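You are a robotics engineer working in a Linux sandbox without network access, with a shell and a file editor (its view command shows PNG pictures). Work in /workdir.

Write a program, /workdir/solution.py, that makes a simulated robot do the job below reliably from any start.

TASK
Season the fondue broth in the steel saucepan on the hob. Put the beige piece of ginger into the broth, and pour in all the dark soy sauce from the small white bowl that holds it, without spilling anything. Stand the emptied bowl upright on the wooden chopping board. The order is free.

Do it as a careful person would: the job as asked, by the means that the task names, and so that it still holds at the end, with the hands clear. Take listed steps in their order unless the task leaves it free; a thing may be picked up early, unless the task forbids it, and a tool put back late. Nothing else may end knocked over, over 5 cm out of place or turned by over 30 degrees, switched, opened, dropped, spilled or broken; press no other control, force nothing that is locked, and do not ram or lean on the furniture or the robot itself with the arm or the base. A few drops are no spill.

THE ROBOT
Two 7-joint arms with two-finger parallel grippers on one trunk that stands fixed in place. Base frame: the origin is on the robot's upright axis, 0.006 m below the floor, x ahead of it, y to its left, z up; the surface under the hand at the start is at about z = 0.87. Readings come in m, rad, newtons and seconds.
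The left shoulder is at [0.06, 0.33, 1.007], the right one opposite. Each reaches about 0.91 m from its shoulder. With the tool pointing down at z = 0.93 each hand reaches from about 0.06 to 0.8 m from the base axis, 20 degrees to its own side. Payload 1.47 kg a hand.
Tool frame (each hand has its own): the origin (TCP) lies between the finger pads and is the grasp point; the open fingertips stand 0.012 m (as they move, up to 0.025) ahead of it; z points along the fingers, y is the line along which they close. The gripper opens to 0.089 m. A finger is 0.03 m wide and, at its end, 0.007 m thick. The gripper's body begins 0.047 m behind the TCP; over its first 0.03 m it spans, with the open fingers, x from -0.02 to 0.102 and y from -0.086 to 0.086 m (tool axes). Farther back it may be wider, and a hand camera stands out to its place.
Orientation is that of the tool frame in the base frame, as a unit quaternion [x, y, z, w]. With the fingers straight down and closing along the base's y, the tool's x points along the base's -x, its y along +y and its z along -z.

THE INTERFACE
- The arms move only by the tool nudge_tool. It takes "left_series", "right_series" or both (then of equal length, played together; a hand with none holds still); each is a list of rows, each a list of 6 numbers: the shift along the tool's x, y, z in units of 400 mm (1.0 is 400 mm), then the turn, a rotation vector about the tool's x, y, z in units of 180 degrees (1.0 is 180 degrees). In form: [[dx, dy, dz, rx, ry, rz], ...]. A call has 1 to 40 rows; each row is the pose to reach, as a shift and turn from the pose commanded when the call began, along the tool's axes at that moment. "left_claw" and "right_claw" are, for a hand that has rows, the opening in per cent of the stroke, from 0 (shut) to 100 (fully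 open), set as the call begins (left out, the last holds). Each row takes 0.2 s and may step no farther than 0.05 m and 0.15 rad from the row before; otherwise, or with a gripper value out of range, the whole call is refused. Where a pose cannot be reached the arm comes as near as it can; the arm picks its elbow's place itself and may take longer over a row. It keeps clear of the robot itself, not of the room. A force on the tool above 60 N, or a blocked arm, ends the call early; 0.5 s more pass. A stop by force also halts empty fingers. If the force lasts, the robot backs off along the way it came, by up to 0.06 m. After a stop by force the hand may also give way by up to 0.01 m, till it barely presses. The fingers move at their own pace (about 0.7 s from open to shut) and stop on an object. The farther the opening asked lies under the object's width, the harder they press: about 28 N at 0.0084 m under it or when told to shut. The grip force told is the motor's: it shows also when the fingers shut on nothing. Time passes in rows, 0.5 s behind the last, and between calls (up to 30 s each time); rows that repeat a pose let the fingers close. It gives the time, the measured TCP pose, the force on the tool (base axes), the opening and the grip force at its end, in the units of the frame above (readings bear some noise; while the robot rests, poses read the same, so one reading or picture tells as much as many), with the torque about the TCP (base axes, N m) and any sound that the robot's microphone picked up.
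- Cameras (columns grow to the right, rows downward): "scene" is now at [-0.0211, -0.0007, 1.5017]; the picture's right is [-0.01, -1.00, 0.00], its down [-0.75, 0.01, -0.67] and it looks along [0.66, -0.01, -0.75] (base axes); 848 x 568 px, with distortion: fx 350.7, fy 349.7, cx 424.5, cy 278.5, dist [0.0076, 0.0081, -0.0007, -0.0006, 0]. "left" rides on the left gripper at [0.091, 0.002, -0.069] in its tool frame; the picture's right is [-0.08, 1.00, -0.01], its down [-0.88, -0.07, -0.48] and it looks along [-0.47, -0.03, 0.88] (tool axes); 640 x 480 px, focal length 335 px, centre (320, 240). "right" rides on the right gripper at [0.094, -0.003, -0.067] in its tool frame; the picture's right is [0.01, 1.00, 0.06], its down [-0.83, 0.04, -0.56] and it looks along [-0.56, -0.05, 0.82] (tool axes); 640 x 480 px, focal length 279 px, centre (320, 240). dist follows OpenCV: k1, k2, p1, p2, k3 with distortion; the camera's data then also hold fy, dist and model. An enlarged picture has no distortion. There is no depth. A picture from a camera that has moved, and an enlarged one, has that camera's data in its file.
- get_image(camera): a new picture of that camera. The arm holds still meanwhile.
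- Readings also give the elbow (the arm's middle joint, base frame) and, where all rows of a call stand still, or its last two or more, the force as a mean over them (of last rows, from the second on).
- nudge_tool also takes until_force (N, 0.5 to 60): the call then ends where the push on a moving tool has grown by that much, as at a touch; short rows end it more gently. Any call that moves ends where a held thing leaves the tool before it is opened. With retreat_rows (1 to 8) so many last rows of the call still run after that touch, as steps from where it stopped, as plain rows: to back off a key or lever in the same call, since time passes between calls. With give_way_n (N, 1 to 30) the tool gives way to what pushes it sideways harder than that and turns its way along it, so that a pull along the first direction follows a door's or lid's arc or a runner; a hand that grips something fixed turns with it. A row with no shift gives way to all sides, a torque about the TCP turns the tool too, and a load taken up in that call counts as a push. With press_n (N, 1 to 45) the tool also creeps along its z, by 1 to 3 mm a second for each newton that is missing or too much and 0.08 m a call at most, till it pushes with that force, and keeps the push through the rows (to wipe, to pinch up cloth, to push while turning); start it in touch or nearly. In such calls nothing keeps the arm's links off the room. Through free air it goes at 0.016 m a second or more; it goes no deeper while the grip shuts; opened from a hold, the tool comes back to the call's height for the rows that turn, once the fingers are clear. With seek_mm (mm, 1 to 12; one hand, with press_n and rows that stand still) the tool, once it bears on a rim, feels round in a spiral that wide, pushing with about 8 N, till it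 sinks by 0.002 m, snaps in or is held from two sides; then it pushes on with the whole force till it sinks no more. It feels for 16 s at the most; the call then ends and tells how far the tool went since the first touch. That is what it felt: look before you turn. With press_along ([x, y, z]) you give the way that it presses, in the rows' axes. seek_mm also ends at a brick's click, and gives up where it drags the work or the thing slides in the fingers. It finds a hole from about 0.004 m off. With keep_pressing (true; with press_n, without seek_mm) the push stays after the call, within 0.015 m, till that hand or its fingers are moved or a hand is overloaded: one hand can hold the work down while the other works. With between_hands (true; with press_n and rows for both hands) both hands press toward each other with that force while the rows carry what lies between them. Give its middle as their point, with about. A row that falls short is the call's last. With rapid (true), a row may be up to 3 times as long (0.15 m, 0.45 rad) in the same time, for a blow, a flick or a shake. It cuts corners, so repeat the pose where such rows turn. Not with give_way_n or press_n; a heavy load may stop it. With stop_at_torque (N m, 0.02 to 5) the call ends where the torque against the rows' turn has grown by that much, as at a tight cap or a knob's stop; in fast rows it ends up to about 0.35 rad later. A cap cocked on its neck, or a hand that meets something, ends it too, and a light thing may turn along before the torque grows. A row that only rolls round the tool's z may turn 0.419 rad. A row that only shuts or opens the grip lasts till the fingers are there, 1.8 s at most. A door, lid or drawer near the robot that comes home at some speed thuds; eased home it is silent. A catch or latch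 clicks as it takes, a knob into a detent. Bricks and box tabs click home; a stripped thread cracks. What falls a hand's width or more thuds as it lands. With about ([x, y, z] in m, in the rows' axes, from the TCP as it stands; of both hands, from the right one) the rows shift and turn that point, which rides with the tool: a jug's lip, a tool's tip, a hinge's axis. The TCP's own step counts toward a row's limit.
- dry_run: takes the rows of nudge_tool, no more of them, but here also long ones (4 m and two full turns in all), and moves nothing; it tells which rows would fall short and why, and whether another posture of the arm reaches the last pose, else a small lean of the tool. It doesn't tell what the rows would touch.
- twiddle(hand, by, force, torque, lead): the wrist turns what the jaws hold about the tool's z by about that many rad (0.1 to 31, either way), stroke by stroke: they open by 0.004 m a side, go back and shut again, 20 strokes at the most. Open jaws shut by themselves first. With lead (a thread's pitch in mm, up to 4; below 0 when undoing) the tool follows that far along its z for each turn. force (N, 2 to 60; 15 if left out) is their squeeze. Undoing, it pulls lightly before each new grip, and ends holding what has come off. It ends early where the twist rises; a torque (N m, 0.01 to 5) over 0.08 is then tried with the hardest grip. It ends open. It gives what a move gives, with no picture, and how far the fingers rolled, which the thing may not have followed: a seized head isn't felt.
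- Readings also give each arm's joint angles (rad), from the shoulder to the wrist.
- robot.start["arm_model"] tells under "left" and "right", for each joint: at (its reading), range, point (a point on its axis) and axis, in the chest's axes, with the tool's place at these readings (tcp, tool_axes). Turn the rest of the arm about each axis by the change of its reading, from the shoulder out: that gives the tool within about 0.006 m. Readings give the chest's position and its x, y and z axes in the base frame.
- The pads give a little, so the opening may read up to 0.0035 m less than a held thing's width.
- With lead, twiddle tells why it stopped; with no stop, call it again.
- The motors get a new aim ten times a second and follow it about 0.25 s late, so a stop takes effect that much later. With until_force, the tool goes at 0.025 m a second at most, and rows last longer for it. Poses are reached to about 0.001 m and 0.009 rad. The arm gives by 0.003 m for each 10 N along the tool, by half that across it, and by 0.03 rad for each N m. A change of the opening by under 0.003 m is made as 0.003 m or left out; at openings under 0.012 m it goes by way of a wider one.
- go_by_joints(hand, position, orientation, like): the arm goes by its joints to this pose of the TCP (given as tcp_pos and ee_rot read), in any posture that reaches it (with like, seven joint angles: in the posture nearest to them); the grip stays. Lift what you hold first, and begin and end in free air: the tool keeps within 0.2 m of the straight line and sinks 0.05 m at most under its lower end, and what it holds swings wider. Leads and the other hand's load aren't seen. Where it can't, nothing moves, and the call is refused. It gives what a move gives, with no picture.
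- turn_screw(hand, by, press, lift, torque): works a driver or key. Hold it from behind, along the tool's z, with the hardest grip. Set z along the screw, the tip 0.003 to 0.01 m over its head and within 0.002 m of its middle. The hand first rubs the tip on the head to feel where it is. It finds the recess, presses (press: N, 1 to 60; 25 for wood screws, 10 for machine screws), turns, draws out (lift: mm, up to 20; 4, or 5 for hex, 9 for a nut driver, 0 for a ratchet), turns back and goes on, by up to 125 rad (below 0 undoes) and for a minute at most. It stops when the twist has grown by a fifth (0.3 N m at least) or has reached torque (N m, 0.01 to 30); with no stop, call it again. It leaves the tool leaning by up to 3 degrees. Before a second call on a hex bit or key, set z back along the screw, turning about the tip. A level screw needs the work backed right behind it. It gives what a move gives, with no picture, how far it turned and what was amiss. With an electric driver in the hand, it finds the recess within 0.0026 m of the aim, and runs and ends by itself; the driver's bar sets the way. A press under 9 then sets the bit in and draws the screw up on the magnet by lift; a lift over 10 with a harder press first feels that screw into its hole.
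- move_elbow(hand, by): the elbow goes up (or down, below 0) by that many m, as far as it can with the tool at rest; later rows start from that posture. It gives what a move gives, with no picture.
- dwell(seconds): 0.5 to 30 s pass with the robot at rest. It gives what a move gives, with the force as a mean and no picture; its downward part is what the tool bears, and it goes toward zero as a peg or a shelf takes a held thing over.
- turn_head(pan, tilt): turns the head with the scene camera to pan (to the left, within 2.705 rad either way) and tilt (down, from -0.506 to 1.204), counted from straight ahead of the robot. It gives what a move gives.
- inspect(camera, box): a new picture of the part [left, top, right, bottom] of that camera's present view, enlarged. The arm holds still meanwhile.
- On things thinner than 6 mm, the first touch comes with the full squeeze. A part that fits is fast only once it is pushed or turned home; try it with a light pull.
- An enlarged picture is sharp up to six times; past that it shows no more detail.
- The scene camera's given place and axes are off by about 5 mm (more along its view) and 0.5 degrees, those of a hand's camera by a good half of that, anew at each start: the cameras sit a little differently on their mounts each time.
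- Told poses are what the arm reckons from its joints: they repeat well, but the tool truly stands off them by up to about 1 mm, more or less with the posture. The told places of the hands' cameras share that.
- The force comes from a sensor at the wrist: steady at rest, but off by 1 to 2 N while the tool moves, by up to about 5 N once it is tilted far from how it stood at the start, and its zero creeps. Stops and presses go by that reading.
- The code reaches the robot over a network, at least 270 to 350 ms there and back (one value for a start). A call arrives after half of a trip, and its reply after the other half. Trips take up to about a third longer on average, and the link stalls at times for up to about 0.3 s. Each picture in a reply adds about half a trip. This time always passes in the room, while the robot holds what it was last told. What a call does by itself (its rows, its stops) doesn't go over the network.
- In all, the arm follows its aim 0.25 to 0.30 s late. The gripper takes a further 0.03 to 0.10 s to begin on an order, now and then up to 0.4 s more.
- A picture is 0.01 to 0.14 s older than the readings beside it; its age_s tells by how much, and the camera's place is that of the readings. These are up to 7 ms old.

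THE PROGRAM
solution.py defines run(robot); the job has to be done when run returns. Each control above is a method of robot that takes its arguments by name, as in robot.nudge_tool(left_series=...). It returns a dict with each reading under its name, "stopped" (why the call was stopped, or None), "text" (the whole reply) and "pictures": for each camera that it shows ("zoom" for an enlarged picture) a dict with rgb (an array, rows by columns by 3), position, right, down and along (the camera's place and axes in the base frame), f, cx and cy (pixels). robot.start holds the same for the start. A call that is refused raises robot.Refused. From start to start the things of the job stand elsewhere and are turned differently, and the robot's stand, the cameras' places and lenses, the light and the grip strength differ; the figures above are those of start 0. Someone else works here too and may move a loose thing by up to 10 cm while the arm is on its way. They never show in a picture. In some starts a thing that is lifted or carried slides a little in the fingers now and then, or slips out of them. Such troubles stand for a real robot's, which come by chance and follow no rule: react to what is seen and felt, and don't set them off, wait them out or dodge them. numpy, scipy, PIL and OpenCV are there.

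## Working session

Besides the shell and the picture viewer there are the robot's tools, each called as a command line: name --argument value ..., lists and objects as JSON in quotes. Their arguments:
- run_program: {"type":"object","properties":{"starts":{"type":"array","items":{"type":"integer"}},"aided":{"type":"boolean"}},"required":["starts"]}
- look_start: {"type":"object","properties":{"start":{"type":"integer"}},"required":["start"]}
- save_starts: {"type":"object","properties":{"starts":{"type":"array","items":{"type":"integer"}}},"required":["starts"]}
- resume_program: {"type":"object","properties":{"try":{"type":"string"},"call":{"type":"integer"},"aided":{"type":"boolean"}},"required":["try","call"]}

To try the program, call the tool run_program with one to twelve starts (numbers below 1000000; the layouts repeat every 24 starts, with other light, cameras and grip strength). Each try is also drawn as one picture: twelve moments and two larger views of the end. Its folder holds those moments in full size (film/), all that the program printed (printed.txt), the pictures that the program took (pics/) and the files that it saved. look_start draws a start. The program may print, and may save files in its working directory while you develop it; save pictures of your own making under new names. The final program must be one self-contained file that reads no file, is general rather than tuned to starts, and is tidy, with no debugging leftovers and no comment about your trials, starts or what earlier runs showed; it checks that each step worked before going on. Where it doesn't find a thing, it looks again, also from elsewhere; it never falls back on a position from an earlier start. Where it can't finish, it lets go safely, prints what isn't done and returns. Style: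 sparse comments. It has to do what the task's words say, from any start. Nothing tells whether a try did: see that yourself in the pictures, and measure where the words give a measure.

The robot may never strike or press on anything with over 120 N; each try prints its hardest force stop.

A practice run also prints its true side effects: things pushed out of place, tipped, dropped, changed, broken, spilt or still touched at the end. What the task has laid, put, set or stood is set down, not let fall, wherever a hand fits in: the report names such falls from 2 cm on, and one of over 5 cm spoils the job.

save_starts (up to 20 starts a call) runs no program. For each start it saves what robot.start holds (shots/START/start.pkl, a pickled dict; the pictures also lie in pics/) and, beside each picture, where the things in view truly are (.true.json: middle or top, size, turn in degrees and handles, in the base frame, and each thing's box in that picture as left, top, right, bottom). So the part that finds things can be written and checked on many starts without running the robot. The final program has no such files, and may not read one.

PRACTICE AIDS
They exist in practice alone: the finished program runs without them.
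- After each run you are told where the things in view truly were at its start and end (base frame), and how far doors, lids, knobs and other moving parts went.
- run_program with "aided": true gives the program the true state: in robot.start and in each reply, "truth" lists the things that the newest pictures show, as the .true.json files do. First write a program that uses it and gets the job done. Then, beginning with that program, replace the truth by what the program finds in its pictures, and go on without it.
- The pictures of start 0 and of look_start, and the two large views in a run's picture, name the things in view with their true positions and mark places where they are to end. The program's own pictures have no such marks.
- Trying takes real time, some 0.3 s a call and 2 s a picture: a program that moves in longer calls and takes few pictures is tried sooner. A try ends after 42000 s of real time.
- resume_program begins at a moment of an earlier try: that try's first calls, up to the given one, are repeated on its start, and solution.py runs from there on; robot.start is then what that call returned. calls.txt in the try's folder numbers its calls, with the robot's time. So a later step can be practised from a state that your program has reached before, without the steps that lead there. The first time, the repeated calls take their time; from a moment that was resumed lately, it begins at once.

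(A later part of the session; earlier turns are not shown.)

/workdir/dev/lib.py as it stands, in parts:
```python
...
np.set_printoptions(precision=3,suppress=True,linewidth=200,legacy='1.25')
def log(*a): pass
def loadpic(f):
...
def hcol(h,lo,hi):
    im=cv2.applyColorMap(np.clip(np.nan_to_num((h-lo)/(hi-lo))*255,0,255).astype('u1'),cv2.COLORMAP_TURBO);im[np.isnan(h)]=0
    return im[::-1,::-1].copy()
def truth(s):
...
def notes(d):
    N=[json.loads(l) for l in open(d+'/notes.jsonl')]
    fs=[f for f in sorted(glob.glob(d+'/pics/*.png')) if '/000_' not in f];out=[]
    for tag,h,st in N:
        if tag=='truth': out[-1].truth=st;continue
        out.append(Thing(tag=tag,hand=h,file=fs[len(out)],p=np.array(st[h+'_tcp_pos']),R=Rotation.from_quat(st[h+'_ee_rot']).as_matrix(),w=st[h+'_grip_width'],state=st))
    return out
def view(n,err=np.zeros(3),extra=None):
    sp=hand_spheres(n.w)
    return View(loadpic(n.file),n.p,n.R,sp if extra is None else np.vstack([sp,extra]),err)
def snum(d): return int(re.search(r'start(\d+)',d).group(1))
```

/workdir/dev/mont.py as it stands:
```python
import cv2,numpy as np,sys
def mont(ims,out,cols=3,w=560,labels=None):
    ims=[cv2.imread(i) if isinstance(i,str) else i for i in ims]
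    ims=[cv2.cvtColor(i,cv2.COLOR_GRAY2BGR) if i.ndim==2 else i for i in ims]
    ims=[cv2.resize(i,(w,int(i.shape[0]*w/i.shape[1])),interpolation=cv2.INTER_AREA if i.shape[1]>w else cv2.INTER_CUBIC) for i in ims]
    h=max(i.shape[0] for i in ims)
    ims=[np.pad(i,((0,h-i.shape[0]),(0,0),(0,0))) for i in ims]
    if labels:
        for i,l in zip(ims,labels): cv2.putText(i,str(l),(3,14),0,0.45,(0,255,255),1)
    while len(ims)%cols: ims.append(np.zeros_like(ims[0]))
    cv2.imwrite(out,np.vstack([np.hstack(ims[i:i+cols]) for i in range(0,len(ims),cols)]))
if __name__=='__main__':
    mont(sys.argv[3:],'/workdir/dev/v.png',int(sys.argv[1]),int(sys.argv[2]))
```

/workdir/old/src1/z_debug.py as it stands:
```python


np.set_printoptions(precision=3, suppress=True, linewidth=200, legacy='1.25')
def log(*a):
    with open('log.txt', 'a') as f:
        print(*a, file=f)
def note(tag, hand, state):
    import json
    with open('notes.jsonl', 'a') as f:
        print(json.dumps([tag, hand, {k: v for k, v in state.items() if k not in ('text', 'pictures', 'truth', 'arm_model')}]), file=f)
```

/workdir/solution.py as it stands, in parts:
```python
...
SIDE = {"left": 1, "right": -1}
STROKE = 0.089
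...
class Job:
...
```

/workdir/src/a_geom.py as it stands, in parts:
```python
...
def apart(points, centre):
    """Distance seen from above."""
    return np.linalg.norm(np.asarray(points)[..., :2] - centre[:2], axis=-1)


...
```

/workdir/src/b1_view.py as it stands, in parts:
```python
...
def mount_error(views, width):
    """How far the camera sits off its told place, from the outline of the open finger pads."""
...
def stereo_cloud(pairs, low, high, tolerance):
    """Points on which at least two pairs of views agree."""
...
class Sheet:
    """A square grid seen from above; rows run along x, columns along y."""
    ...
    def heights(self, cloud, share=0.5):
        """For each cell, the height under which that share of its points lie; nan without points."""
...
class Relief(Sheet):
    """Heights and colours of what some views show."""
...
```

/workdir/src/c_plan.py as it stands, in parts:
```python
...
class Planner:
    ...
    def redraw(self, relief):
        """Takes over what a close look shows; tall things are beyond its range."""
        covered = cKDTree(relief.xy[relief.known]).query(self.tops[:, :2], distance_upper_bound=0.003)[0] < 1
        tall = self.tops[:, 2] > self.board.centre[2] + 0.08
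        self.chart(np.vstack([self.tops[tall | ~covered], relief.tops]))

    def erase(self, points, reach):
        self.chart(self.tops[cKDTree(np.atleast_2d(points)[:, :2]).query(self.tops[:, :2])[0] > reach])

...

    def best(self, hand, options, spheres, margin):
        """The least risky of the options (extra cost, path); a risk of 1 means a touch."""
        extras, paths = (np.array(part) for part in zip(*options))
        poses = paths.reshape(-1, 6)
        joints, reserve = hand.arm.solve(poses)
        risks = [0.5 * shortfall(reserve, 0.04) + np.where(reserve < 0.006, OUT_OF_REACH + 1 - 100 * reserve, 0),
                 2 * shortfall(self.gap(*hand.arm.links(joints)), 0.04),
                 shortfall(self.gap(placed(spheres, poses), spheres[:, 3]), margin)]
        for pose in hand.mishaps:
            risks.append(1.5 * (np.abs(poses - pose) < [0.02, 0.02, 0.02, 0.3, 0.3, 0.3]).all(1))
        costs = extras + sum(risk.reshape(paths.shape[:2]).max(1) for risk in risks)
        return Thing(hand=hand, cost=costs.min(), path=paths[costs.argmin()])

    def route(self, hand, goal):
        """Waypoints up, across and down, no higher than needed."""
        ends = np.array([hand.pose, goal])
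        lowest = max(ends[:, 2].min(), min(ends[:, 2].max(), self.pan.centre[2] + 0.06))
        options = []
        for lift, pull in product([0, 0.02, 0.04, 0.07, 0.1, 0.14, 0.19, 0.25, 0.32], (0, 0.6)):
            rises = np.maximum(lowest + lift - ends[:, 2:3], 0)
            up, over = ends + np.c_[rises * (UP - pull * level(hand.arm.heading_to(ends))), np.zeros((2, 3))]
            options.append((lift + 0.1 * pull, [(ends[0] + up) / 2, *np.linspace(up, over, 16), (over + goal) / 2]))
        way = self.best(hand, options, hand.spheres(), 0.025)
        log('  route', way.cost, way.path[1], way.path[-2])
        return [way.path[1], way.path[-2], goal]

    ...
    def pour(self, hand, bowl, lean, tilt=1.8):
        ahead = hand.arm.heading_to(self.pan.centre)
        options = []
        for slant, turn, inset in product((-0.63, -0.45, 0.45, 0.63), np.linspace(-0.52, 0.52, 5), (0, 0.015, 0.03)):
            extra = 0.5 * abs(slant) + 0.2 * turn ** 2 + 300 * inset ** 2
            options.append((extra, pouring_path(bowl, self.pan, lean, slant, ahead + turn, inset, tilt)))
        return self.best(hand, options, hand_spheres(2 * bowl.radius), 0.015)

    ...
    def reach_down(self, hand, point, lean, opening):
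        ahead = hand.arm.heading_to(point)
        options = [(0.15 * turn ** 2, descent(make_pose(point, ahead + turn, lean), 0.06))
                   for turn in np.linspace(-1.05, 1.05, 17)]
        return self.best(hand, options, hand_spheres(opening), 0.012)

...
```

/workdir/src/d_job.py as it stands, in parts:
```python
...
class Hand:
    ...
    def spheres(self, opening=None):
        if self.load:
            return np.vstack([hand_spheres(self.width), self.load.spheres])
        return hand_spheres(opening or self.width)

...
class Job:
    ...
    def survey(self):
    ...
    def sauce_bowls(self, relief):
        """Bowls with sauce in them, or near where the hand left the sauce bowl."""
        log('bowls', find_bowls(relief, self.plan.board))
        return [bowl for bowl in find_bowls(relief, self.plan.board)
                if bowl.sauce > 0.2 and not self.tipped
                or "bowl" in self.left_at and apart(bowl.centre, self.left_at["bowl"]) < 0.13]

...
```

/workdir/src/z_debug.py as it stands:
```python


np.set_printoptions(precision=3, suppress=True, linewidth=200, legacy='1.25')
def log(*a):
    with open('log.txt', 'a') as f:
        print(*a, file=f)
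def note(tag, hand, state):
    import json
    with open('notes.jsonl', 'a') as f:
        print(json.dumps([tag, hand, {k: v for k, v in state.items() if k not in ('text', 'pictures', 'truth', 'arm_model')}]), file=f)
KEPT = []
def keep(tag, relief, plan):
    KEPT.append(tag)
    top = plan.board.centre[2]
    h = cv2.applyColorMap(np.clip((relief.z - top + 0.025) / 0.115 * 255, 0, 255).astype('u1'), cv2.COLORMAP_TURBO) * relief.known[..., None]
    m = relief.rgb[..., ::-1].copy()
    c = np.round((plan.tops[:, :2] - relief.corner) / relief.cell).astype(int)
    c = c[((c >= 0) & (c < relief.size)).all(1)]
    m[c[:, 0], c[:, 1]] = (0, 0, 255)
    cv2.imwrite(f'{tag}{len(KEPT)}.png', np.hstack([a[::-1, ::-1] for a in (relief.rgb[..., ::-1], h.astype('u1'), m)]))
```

```bash
cd /workdir && cat > build.sh <<'E'
#!/bin/sh
cd /workdir && cat src/a_geom.py src/b1_view.py src/b2_find.py src/c_plan.py src/d_job.py src/z_debug.py > solution.py && python -m py_compile solution.py && wc -l solution.py
E
chmod +x build.sh && ./build.sh; ls runs/006_start13 runs/006_start13/film; python -m pyflakes solution.py 2>&1 | head
```

```text
1131 solution.py
runs/006_start13:
calls.txt
film
film.png
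log.txt
notes.jsonl
pics
printed.txt
solution.py

runs/006_start13/film:
00_0s.png
01_15s.png
02_25s.png
03_39s.png
04_55s.png
05_72s.png
06_88s.png
07_101s.png
08_119s.png
09_133s.png
10_150s.png
11_160s.png
python3.13: No module named pyflakes
```

run_program --starts '[13,5]'

```text
start 13: the program ran to its end; ended at 249 s after 106 calls; force stops 0; side effects: none; picture: runs/008_start13/film.png
truly, at the start (base frame, m): ginger piece middle [0.63, 0.136, 0.868], turned 82.0 degrees; saucepan middle [0.797, -0.224, 0.892], turned -36.0 degrees; small sauce bowl middle [0.514, 0.08, 0.875], turned -153.0 degrees; chopping board top [0.633, 0.223, 0.858], turned 82.0 degrees; lime half middle [0.529, 0.234, 0.899], turned 82.0 degrees; glass citrus juicer middle [0.536, 0.238, 0.882], turned -57.0 degrees; stock box lid middle [0.507, -0.061, 0.851], turned to -0.0 degrees (shut 0.0, open 150.0); stock cube box middle [0.505, -0.061, 0.844], turned 113.0 degrees; oak chopping board middle [0.633, 0.223, 0.848], turned 82.0 degrees; spring onion leaf middle [0.65, 0.248, 0.862], turned to 0.0 degrees (shut -70.0, open 70.0); teaspoon middle [0.663, 0.059, 0.865], turned 163.0 degrees; spring onion leaf middle [0.654, 0.273, 0.867], turned to -0.0 degrees (shut -70.0, open 70.0)
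truly, at the end (base frame, m): ginger piece middle [0.706, -0.165, 0.898], turned 124.0 degrees; saucepan middle [0.797, -0.224, 0.892], turned -36.0 degrees; small sauce bowl middle [0.548, 0.119, 0.875], turned -158.0 degrees; chopping board top [0.633, 0.223, 0.858], turned 82.0 degrees; fragrant rice box middle [0.513, -0.301, 0.917], turned -3.0 degrees
truly, parts that move: stock box lid turns from 0 (shut) to 150 (open) degrees: -0 at the start, -0 to -0 on the way, -0 at the end; spring onion leaf turns from -70 (shut) to 70 (open) degrees: 0 at the start, 0 to 0 on the way, 0 at the end; spring onion leaf turns from -70 (shut) to 70 (open) degrees: -0 at the start, -0 to -0 on the way, -0 at the end; spring onion leaf turns from -70 (shut) to 70 (open) degrees: -0 at the start, -0 to -0 on the way, -0 at the end; spring onion leaf turns from -70 (shut) to 70 (open) degrees: -0 at the start, -0 to -0 on the way, -0 at the end; spring onion leaf turns from -70 (shut) to 70 (open) degrees: 0 at the start, 0 to 0 on the way, 0 at the end; spring onion leaf turns from -70 (shut) to 70 (open) degrees: 0 at the start, 0 to 0 on the way, 0 at the end; three zone key slides from 0 (shut) to 1 (open) mm: -0 at the start, -0 to -0 on the way, -0 at the end
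A step failed: the bowl slipped out
Done: pour in the soy sauce
Done: stand the bowl on the board
Done: put the ginger into the broth

start 5: the program ran to its end; ended at 252 s after 94 calls; force stops 0; side effects: none; picture: runs/008_start5/film.png
truly, at the start (base frame, m): ginger piece middle [0.61, -0.392, 0.868], turned -155.0 degrees; saucepan middle [0.562, 0.053, 0.891], turned -173.0 degrees; small sauce bowl middle [0.726, -0.09, 0.875], turned 94.0 degrees; chopping board top [0.656, -0.253, 0.858], turned -77.0 degrees; tea towel middle [0.327, -0.254, 0.839], its own corners [[0.216, -0.398, 0.838], [0.221, -0.397, 0.839], [0.22, -0.39, 0.841], [0.22, -0.386, 0.843]], 26% lying open; four zone key middle [0.294, 0.094, 0.841], slid to -0.0 (shut 0.0, open 0.001); three zone key middle [0.295, 0.135, 0.841], slid to -0.0 (shut 0.0, open 0.001); two zone key middle [0.296, 0.175, 0.841], slid to -0.0 (shut 0.0, open 0.001); spring onion middle [0.531, -0.209, 0.865], turned -77.0 degrees; one zone key middle [0.297, 0.216, 0.841], slid to -0.0 (shut 0.0, open 0.001); spring onion middle [0.572, -0.219, 0.865], turned -77.0 degrees
truly, at the end (base frame, m): ginger piece middle [0.658, 0.07, 0.897], turned -113.0 degrees; saucepan middle [0.562, 0.053, 0.891], turned -173.0 degrees; small sauce bowl middle [0.637, -0.175, 0.875], turned 70.0 degrees; chopping board top [0.656, -0.253, 0.858], turned -77.0 degrees; power key middle [0.3, 0.359, 0.841], slid to -0.0 (shut 0.0, open 0.001)
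truly, parts that move: four zone key slides from 0 (shut) to 1 (open) mm: -0 at the start, -0 to -0 on the way, -0 at the end; three zone key slides from 0 (shut) to 1 (open) mm: -0 at the start, -0 to -0 on the way, -0 at the end; two zone key slides from 0 (shut) to 1 (open) mm: -0 at the start, -0 to -0 on the way, -0 at the end; one zone key slides from 0 (shut) to 1 (open) mm: -0 at the start, -0 to -0 on the way, -0 at the end; power key slides from 0 (shut) to 1 (open) mm: -0 at the start, -0 to -0 on the way, -0 at the end; spring onion leaf turns from -70 (shut) to 70 (open) degrees: 0 at the start, 0 to 0 on the way, 0 at the end; spring onion leaf turns from -70 (shut) to 70 (open) degrees: 0 at the start, 0 to 0 on the way, 0 at the end; spring onion leaf turns from -70 (shut) to 70 (open) degrees: -0 at the start, -0 to -0 on the way, -0 at the end
Done: pour in the soy sauce
Done: stand the bowl on the board
Done: put the ginger into the broth
```

```bash
cd /workdir && cut -c1-260 runs/008_start5/log.txt | grep -v '^  route' | sed -n 15,200p
```

```text
  move right [ 0.62  -0.21   1.3    0.     0.484  0.   ] 5 err [-0.6  0.9  0.8] w 0.0888 [-0.1, 0.1, 0.2] None True 48.4
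  move right [ 0.34 -0.42  1.28 -0.3   0.42  0.  ] 12 err [ 0.2 -0.3 -0.6] w 0.0888 [0.2, 0.0, 0.3] None True 52.5
pan score 1.537325
pan [0.655 0.064 0.931 0.09 ] 0.6114625437799409 [0.655 0.064 0.897 0.084]
bowls [namespace(centre=array([ 0.728, -0.091,  0.888]), radius=0.03475, height=0.03139999999999987, sauce=0.4668400520156047, rank=-0.8506457106511396)]
bowls [namespace(centre=array([ 0.73 , -0.093,  0.891]), radius=0.0345, height=0.03364999999999985, sauce=0.4860284391534392, rank=-0.8676386939154731), namespace(centre=array([ 0.528, -0.63 ,  0.869]), radius=0.035250000000000004, height=0.0311499999999999, s
survey namespace(centre=array([ 0.656, -0.248,  0.857]), half=array([0.133, 0.207]), axes=array([[ 0.976,  0.217],
       [-0.217,  0.976]]), counter=0.8381791855470038) namespace(centre=array([0.655, 0.064, 0.931]), radius=0.09, broth=0.8969130632307455) [array([0.001, 0.001, 0.002]), array([ 0.001, -0.001, -0.001])] [namespace(centre=array([ 0.73 , -0.093,  0.891]), radi
grasp left [ 0.73  -0.093  0.891  0.487  1.05   0.   ] 1.0230695397865892 0.24852000000000002 True
  move left [ 0.747 -0.041  0.973 -1.363  0.85   0.   ] 21 err [ 0.343  1.247 -1.224] w 0.0888 [0.0, -0.5, 0.4] None True 72.1
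  move left [ 0.698 -0.051  0.973 -1.363  0.85   0.   ] 5 err [-0.029  0.242 -0.524] w 0.0888 [0.2, 0.2, 0.0] None True 74.6
  move left [ 0.713 -0.002  0.973 -1.363  0.85   0.   ] 5 err [0.172 0.059 0.476] w 0.0888 [0.3, -0.4, 0.4] None True 77.1
bowls [namespace(centre=array([ 0.727, -0.092,  0.891]), radius=0.03325, height=0.03365000000000007, sauce=0.5062144886363636, rank=-0.9085724088880751)]
grasp left [ 0.727 -0.092  0.891  0.486  1.05   0.   ] 0.6614374699397689 0.24852000000000002 True
  move left [ 0.727 -0.092  0.951  0.486  1.05   0.   ] 31 err [-0.062  0.053 -0.67 ] w 0.0888 [0.6, -0.3, 0.0] None True 88.2
check bowl [ 0.001  0.003 -0.001] 0.9114633643108866
  move left [ 0.727 -0.092  0.891  0.486  1.05   0.   ] 14 err [ 0.038 -0.047  0.13 ] w 0.0888 [0.4, -0.1, 0.1] None True 92.7
check bowl [ 0.001  0.003 -0.   ] 0.7239951027764214
  move left [ 0.727 -0.092  0.891  0.486  1.05   0.   ] 4 err [ 0.038 -0.047  0.83 ] w 0.0656 [0.1, -0.3, 2.8] None True 95.1
  move left [ 0.727 -0.092  0.951  0.486  1.05   0.   ] 9 err [ 0.038 -0.447 -0.37 ] w 0.0656 [0.2, -0.4, -0.8] None True 97.8
  move left [ 0.516  0.074  1.311  0.071  1.05  -0.   ] 26 err [-0.831  0.098 -0.413] w 0.0656 [0.4, 0.1, -0.5] None True 104.2
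  move left [ 0.641  0.094  0.995 -0.68   1.05  -0.   ] 26 err [0.678 0.074 0.337] w 0.0656 [0.1, -0.3, -0.5] None True 110.3
pan [0.651 0.065 0.928 0.09 ] 0.4871607224146525 [0.651 0.065 0.902 0.084]
way 0.23853878292924396 [ 0.637  0.095  0.992 -0.682  1.05  -0.   ] [ 0.644  0.066  0.98  -0.682  0.866  2.552]
  move left [ 0.637  0.095  0.992 -0.682  1.05  -0.   ] 4 err [-0.127  0.073 -0.488] w 0.0656 [0.6, -0.3, -0.2] None True 113.0
  move left [ 0.646  0.093  0.966 -0.682  0.614  0.381] 12 err [-0.124  0.466  0.784] w 0.0656 [0.5, -0.5, -0.7] None True 116.3
  move left [ 0.662  0.08   0.966 -0.682  0.393  1.263] 24 err [ 0.249 -0.989 -0.114] w 0.0656 [0.0, -0.1, -0.3] None True 122.0
  move left [ 0.656  0.065  0.969 -0.682  0.557  2.192] 24 err [ 0.401  0.589 -0.082] w 0.0656 [0.8, -0.1, -0.4] None True 127.8
  move left [ 0.644  0.066  0.98  -0.682  0.866  2.552] 12 err [-0.397 -0.359 -0.37 ] w 0.0656 [0.4, 0.0, -0.2] None True 131.1
  move left [ 0.637  0.095  0.992 -0.682  1.05  -0.   ] 32 err [ 0.173  0.273 -0.488] w 0.0656 [0.2, -0.2, -0.3] None True 141.9
in hand [ 0.004  0.    -0.004  0.015] 0.75210255 0.0
  move left [ 0.57  -0.049  1.238 -0.251  1.05  -0.   ] 22 err [0.347 0.719 1.162] w 0.0656 [0.7, -0.6, -0.2] None True 148.3
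  move left [ 0.519 -0.159  0.974  0.077  1.05   0.   ] 21 err [-1.016 -1.799  0.058] w 0.0648 [0.2, -0.4, -0.2] None True 153.4
  move left [ 0.522 -0.209  0.974  0.077  1.05   0.   ] 6 err [ 0.232 -0.048 -0.542] w 0.0648 [0.2, -0.1, 0.0] None True 156.2
  move left [ 0.476 -0.188  0.974  0.077  1.05   0.   ] 6 err [-0.576  0.093  0.658] w 0.0644 [0.7, -0.4, -0.5] None True 158.9
spot [ 0.636 -0.178  0.891] [ 0.636 -0.178  0.891 -0.198  1.05   0.   ] 0.5699218835777355
  move left [ 0.636 -0.178  0.951 -0.198  1.05   0.   ] 13 err [ 0.888 -0.347  0.63 ] w 0.064 [0.7, -0.3, -0.2] None True 164.7
  move left [ 0.636 -0.178  0.879 -0.198  1.05   0.   ] 22 err [ 0.088  0.753 16.43 ] w 0.064 [0.4, -0.2, 0.3] stopped in row 19 (left hand): the force on the tool changed by as much as was asked; the commanded pose now lies on the row's line, as far along as 
  move left [ 0.636 -0.177  0.895 -0.198  1.05   0.   ] 4 err [0. 0. 0.] w 0.0888 [0.5, 0.0, 0.2] None True 171.2
  move left [ 0.636 -0.177  0.955 -0.198  1.05   0.   ] 7 err [-0.4 -0.8 -0.1] w 0.0888 [0.1, 0.0, 0.4] None True 173.5
  move left [ 0.552 -0.156  0.981  0.078  0.525  0.   ] 10 err [0.431 0.621 0.305] w 0.0888 [0.6, 0.1, -0.3] None True 176.8
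  move left [ 0.556 -0.206  0.981  0.078  0.525  0.   ] 5 err [ 0.239 -0.231  0.205] w 0.0888 [0.5, -0.1, 0.1] None True 179.3
  move left [ 0.509 -0.184  0.981  0.078  0.525  0.   ] 5 err [-0.452  0.548  0.305] w 0.0888 [0.3, -0.2, 0.0] None True 182.0
bowls [namespace(centre=array([ 0.638, -0.175,  0.888]), radius=0.03325, height=0.031399999999999983, sauce=0.0, rank=-0.9366424348619249)]
grasp right [ 0.608 -0.397  0.89   0.753  0.2    0.   ] 0.09858948746609522 0.7137744001623707 True
  move left [0.34 0.42 1.28 0.3  0.42 0.  ] 23 err [ 2.6  0.8 -1.4] w 0.0888 [0.6, -0.8, -0.1] None True 191.0
  move right [ 0.564 -0.36   0.981 -0.119  0.484  0.   ] 13 err [-0.103  0.043 -0.914] w 0.0888 [-0.3, 0.0, -0.1] None True 194.6
  move right [ 0.558 -0.41   0.981 -0.119  0.484  0.   ] 5 err [-0.345 -0.013  0.386] w 0.0888 [-0.1, 0.1, 0.2] None True 197.1
  move right [ 0.517 -0.38   0.981 -0.119  0.484  0.   ] 5 err [ 0.555 -0.297 -0.214] w 0.0888 [0.2, 0.0, 0.3] None True 199.7
gingers [(array([ 0.611, -0.395,  0.87 ]), 0.8880590849896334, 0.03525129610473521, 0.8559939951985294)]
grasp right [ 0.61  -0.394  0.886  0.755  0.     0.   ] -0.004460845678679336 0.7134266246974734 True
  move right [ 0.61  -0.394  0.936  0.755  0.     0.   ] 15 err [-0.182  0.223  0.306] w 0.0568 [-0.1, 0.2, 0.2] None True 206.5
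like 0.880522242800797
  move right [ 0.61  -0.394  0.886  0.755  0.     0.   ] 12 err [-0.382  0.123  0.206] w 0.0568 [-0.1, -0.1, 0.1] None True 210.5
  move right [ 0.61  -0.394  0.886  0.755  0.     0.   ] 4 err [ 0.318 -0.377  0.506] w 0.0316 [0.0, 0.1, 0.2] None True 212.3
  move right [ 0.61  -0.394  0.936  0.755  0.     0.   ] 8 err [-0.082  0.523 -0.294] w 0.0316 [-0.1, 0.1, -0.2] None True 214.8
  move right [ 0.628 -0.199  1.128  1.075  0.34   0.   ] 21 err [-0.632  0.687 -1.438] w 0.0308 [-0.1, 0.1, 0.2] None True 220.2
  move right [0.65  0.053 0.993 1.489 0.78  0.   ] 21 err [ 0.635 -0.365 -0.038] w 0.03 [-0.4, 0.2, 0.6] None True 225.2
pan [0.654 0.063 0.931 0.09 ] 0.5482378641764323 [0.654 0.063 0.898 0.084]
way 0.5628100798269142 [0.653 0.051 0.996 1.485 0.78  0.   ] [0.653 0.051 0.935 1.485 0.78  0.   ]
  move right [0.653 0.051 0.996 1.485 0.78  0.   ] 4 err [0.155 0.031 0.387] w 0.03 [-0.3, 0.3, 0.4] None True 227.9
  move right [0.653 0.051 0.935 1.485 0.78  0.   ] 14 err [-0.945  0.031 -0.335] w 0.0296 [-0.3, 0.1, 0.4] None True 231.8
  move right [0.653 0.051 0.935 1.485 0.78  0.   ] 4 err [ 0.155 -0.169  0.565] w 0.0448 [-0.4, 0.4, 0.6] None True 233.5
  move right [0.653 0.051 0.996 1.485 0.78  0.   ] 7 err [-0.345 -0.369  0.087] w 0.0448 [-0.5, 0.2, 0.7] None True 235.8
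  move right [0.653 0.051 0.996 1.485 0.78  0.   ] 4 err [-0.045  0.331  0.187] w 0.0888 [-0.3, 0.3, 0.5] None True 237.6
  move right [0.651 0.031 1.016 1.485 0.78  0.   ] 22 err [-0.128 -0.243 -0.413] w 0.0888 [-0.4, 0.1, 0.5] None True 243.7
floating 0.00080775
  move right [ 0.34 -0.42  1.28 -0.3   0.42  0.  ] 31 err [-1.7  0.9 -1.3] w 0.0888 [-0.2, 0.3, 0.4] None True 251.5
```

View /workdir/runs/008_start5/film.png

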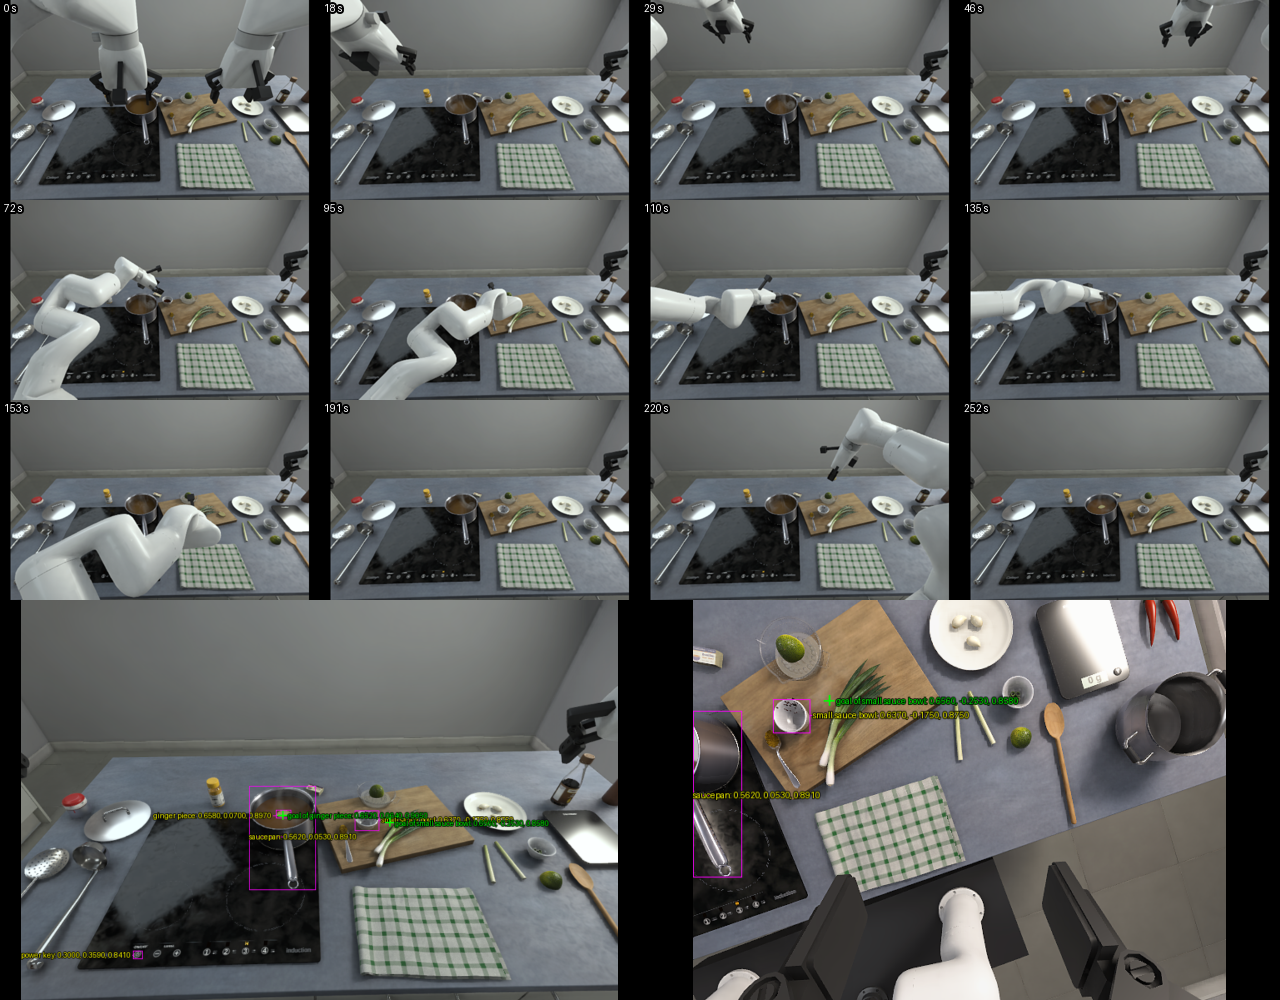

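```bash
cd /workdir && python - <<'E'
def sub(f,a,b):
    s=open(f).read();assert s.count(a)==1,(f,a,s.count(a));open(f,'w').write(s.replace(a,b))
f='src/c_plan.py'
sub(f,'def best(self, hand, options, spheres, margin):','def best(self, hand, options, spheres, margin, lasting=0):')
sub(f,'''        costs = extras + sum(risk.reshape(paths.shape[:2]).max(1) for risk in risks)
        return Thing(hand=hand, cost=costs.min(), path=paths[costs.argmin()])''','''        risks = np.reshape(risks, (-1, *paths.shape[:2]))
        costs = extras + (risks.max(2) + lasting * risks.mean(2)).sum(0)
        log('', risks=risks[:, costs.argmin()].max(1))
        return Thing(hand=hand, cost=costs.min(), path=paths[costs.argmin()])''')
sub(f,'''            options.append((lift + 0.1 * pull, [(ends[0] + up) / 2, *np.linspace(up, over, 16), (over + goal) / 2]))
        way = self.best(hand, options, hand.spheres(), 0.025)
        log('  route', way.cost, way.path[1], way.path[-2])
        return [way.path[1], way.path[-2], goal]''','''            legs = np.linspace(hand.pose, up, 4), np.linspace(up, over, 16), np.linspace(over, goal, 4)
            options.append((2 * lift + 0.1 * pull, np.vstack(legs)))
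        way = self.best(hand, options, hand.spheres(), 0.025, lasting=0.7)
        log('  route', way.cost, way.path[4], way.path[-4], RISKS[0])
        return [way.path[4], way.path[-4], goal]''')
sub('src/z_debug.py','''def log(*a):
''','''RISKS = [0]
def log(*a, risks=None):
    if risks is not None:
        RISKS[0] = risks
        return
''')
sub('dev/lib.py','def log(*a): pass','''RISKS=[0]
def log(*a,risks=None):
    if risks is not None: RISKS[0]=risks
def keep(*a): pass
def note(*a): pass''')
open('dev/lib.py','a').write('''
class FakeRobot:
    Refused=RuntimeError
    def __init__(s,n): s.start=pickle.load(open(f'/workdir/shots/{n if n<40 else n%24}/start.pkl','rb'))
def job_after_survey(d):
    N=notes(d);J=Job(FakeRobot(snum(d)));f='/workdir/dev/cache/'+os.path.basename(d)
    parts=dict(left=N[:6],right=N[6:12])
    if not os.path.exists(f):
        E={h:mount_error([view(n) for n in parts[h]],parts[h][0].w) for h in SIDE}
        sc=[[view(n,E[h]) for n in parts[h]] for h in SIDE]
        pickle.dump((E,stereo_cloud([p for v in sc for p in zip(v,v[1:])],0.75,1.17,0.005).astype('f4')),open(f,'wb'))
    E,c=pickle.load(open(f,'rb'))
    for h in J.hands:
        h.pose=h.rest;h.mount_error=E[h.name];h.scan=lambda lane,h=h:[view(n,E[h.name]) for n in parts[h.name]]
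    g=globals();old=g['stereo_cloud'];g['stereo_cloud']=lambda *a:c
    try: J.survey()
    finally: g['stereo_cloud']=old
    J.N=N;J.E=E
    return J
def close_relief(J,i,place,extra=None):
    U=[view(n,J.E[n.hand],extra) for n in J.N[i:i+3]];top=J.plan.board.centre[2]
    return Relief(U,stereo_cloud([(U[k],U[k-1]) for k in range(3)],top-0.04,top+0.09,0.0015),place,0.15,0.0015)
mm=lambda v:np.round(1000*np.asarray(v)).astype(int)
''')
E
cd dev && cat > t13.py <<'E'
from lib import *
J=job_after_survey('../runs/008_start5');P=J.plan;b=J.leads['bowl'][0]
P.erase(b.centre,b.radius+0.014);R=close_relief(J,12,b.centre);P.redraw(R);b=J.sauce_bowls(R)[0];P.erase(b.centre,b.radius+0.008)
for h in J.hands:
    for l in (0.65,0.8,0.95,1.05):
        g=P.reach_down(h,b.centre,l,STROKE);r=RISKS[0];p=P.pour(h,b,l)
        print(h.name,l,round(g.cost,2),g.path[-1],r,round(p.cost,2),RISKS[0])
t=P.tops[apart(P.tops,b.centre)<0.07];print(mm(t-b.centre)[::3])
mont(sorted(glob.glob('../runs/008_start5/relief*.png'))+sorted(glob.glob('../runs/008_start13/relief*.png')),'v.png',3,603)
E
python t13.py
```

```text
left 0.65 6.06 [ 0.727 -0.092  0.891 -1.352  0.65   0.   ] [0.168 2.251 3.55 ] 0.23 [0.    0.    0.001]
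left 0.8 4.65 [ 0.727 -0.092  0.891  0.355  0.8    0.   ] [0.17  2.855 1.498] 0.24 [0. 0. 0.]
left 0.95 1.54 [ 0.727 -0.092  0.891  0.486  0.95   0.   ] [0.337 0.945 0.09 ] 0.24 [0. 0. 0.]
left 1.05 0.66 [ 0.727 -0.092  0.891  0.486  1.05   0.   ] [0.235 0.246 0.015] 0.24 [0. 0. 0.]
right 0.65 0.01 [ 0.727 -0.092  0.891  0.605  0.65   0.   ] [0. 0. 0.] 10.03 [0.    8.734 1.02 ]
right 0.8 0.01 [ 0.727 -0.092  0.891  0.605  0.8    0.   ] [0. 0. 0.] 11.33 [0.    9.281 1.775]
right 0.95 0.01 [ 0.727 -0.092  0.891  0.605  0.95   0.   ] [0. 0. 0.] 11.34 [0.    9.409 1.652]
right 1.05 0.03 [ 0.727 -0.092  0.891  0.737  1.05   0.   ] [0.    0.002 0.   ] 11.33 [0.    8.897 2.153]
[]
```

View /workdir/dev/v.png

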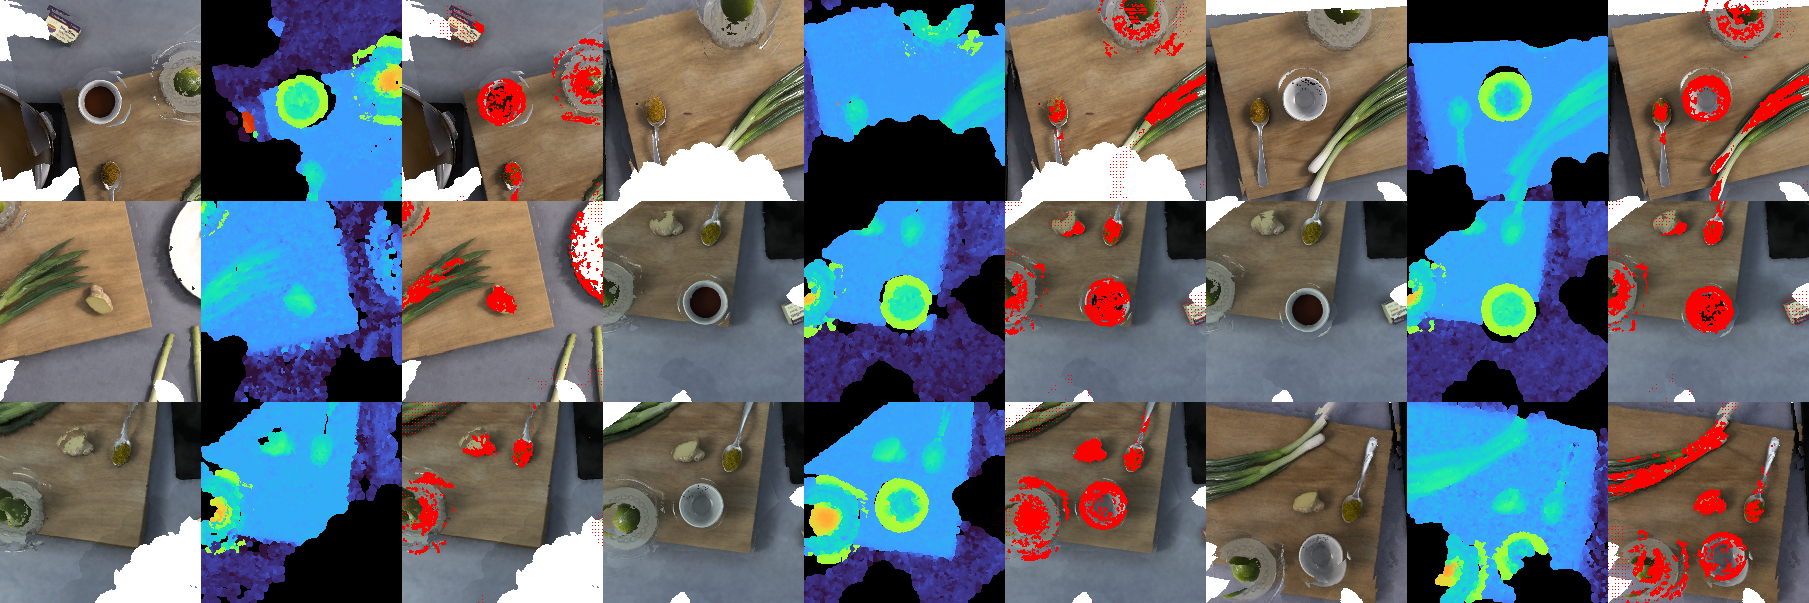

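```bash
cd /workdir/dev && cat > t14.py <<'E'
from lib import *
ims=[]
for d in sys.argv[1:]:
    if not os.path.exists('cache/'+d): job_after_survey('../runs/'+d)
    E,c=pickle.load(open('cache/'+d,'rb'))
    S=Sheet([0.6,0],0.7,0.005);ims.append(hcol(S.heights(c,0.75),0.8,1.17)[40:250])
mont(ims,'v.png',4,460,sys.argv[1:])
E
python t14.py 008_start5 008_start13 006_start{5,1,3,6,10,12,17,18,19,22}
```

```text
(no output)
```

View /workdir/dev/v.png

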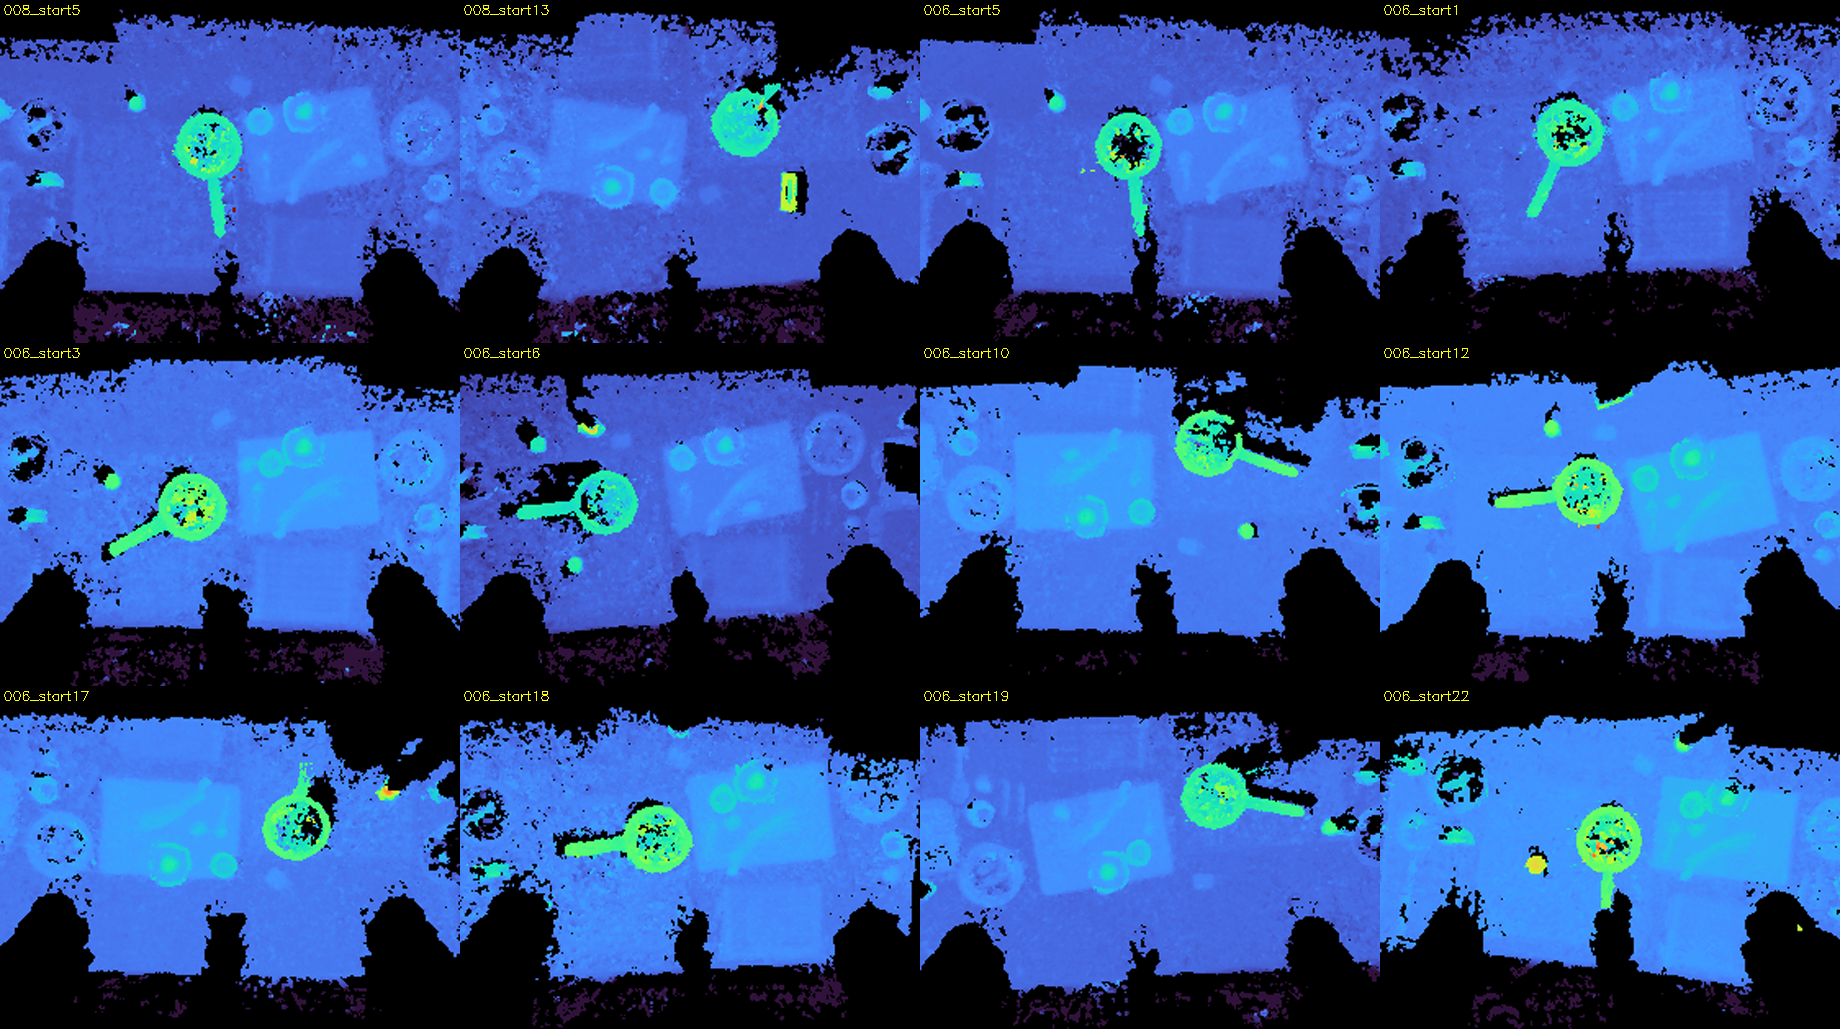

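```bash
cd /workdir/dev && cat > t15.py <<'E'
from lib import *
for s in range(24):
    T=truth(s);zb=T['board'][2]
    o=[f"{k}{mm(t['centre'][:2])}h{mm(t['foot_top_z'][1]-zb)}" for k,t in T.items() if isinstance(t,dict) and 'foot_top_z' in t and 'centre' in t and t['foot_top_z'][1]>zb+0.095]
    print(s,'pan',mm(T['pan'][:2]),'bowl',mm(T['bowl'][:2]),'g',mm(T['ginger'][:2]),o)
E
python t15.py; python mont.py 6 320 $(for i in $(seq 0 23); do echo ../shots/$i/pics/000_scene.png; done)
```

```text
0 pan [700 159] bowl [ 796 -101] g [ 656 -291] ['lid[498 292]h201', 'washing-up liquid bottle[498 292]h197']
1 pan [691 122] bowl [769 -41] g [ 687 -127] []
2 pan [593  32] bowl [ 737 -166] g [ 636 -221] []
3 pan [601 116] bowl [ 731 -123] g [727 -51] []
4 pan [632 149] bowl [715 -50] g [ 624 -135] ['lid[536 382]h197', 'washing-up liquid bottle[536 382]h194']
5 pan [652  64] bowl [726 -90] g [ 610 -392] []
6 pan [613 261] bowl [747  25] g [ 596 -191] []
7 pan [623 146] bowl [ 715 -175] g [ 547 -334] []
8 pan [608  80] bowl [ 759 -145] g [ 653 -199] []
9 pan [601 126] bowl [ 720 -112] g [ 656 -148] []
10 pan [ 794 -182] bowl [585  25] g [754 242] ['lid[577 766]h161']
11 pan [597 116] bowl [729 -98] g [ 557 -342] []
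12 pan [644  68] bowl [ 684 -110] g [ 614 -194] []
13 pan [ 723 -171] bowl [514  80] g [630 136] []
14 pan [649  33] bowl [ 731 -170] g [ 639 -238] ['funnel[535 285]h102']
15 pan [632 155] bowl [ 740 -100] g [ 640 -156] []
16 pan [630 123] bowl [ 737 -104] g [ 645 -170] []
17 pan [ 668 -202] bowl [552  20] g [665  94] []
18 pan [632  98] bowl [ 753 -102] g [ 682 -130] []
19 pan [ 763 -196] bowl [589  32] g [713 268] []
20 pan [581 186] bowl [730 -46] g [ 642 -136] []
21 pan [594  58] bowl [ 744 -122] g [ 637 -188] []
22 pan [626   3] bowl [ 729 -252] g [ 655 -263] ['lid[ 334 -556]h193', 'washing-up liquid bottle[ 334 -556]h190']
23 pan [630  80] bowl [ 737 -161] g [ 647 -225] []
```

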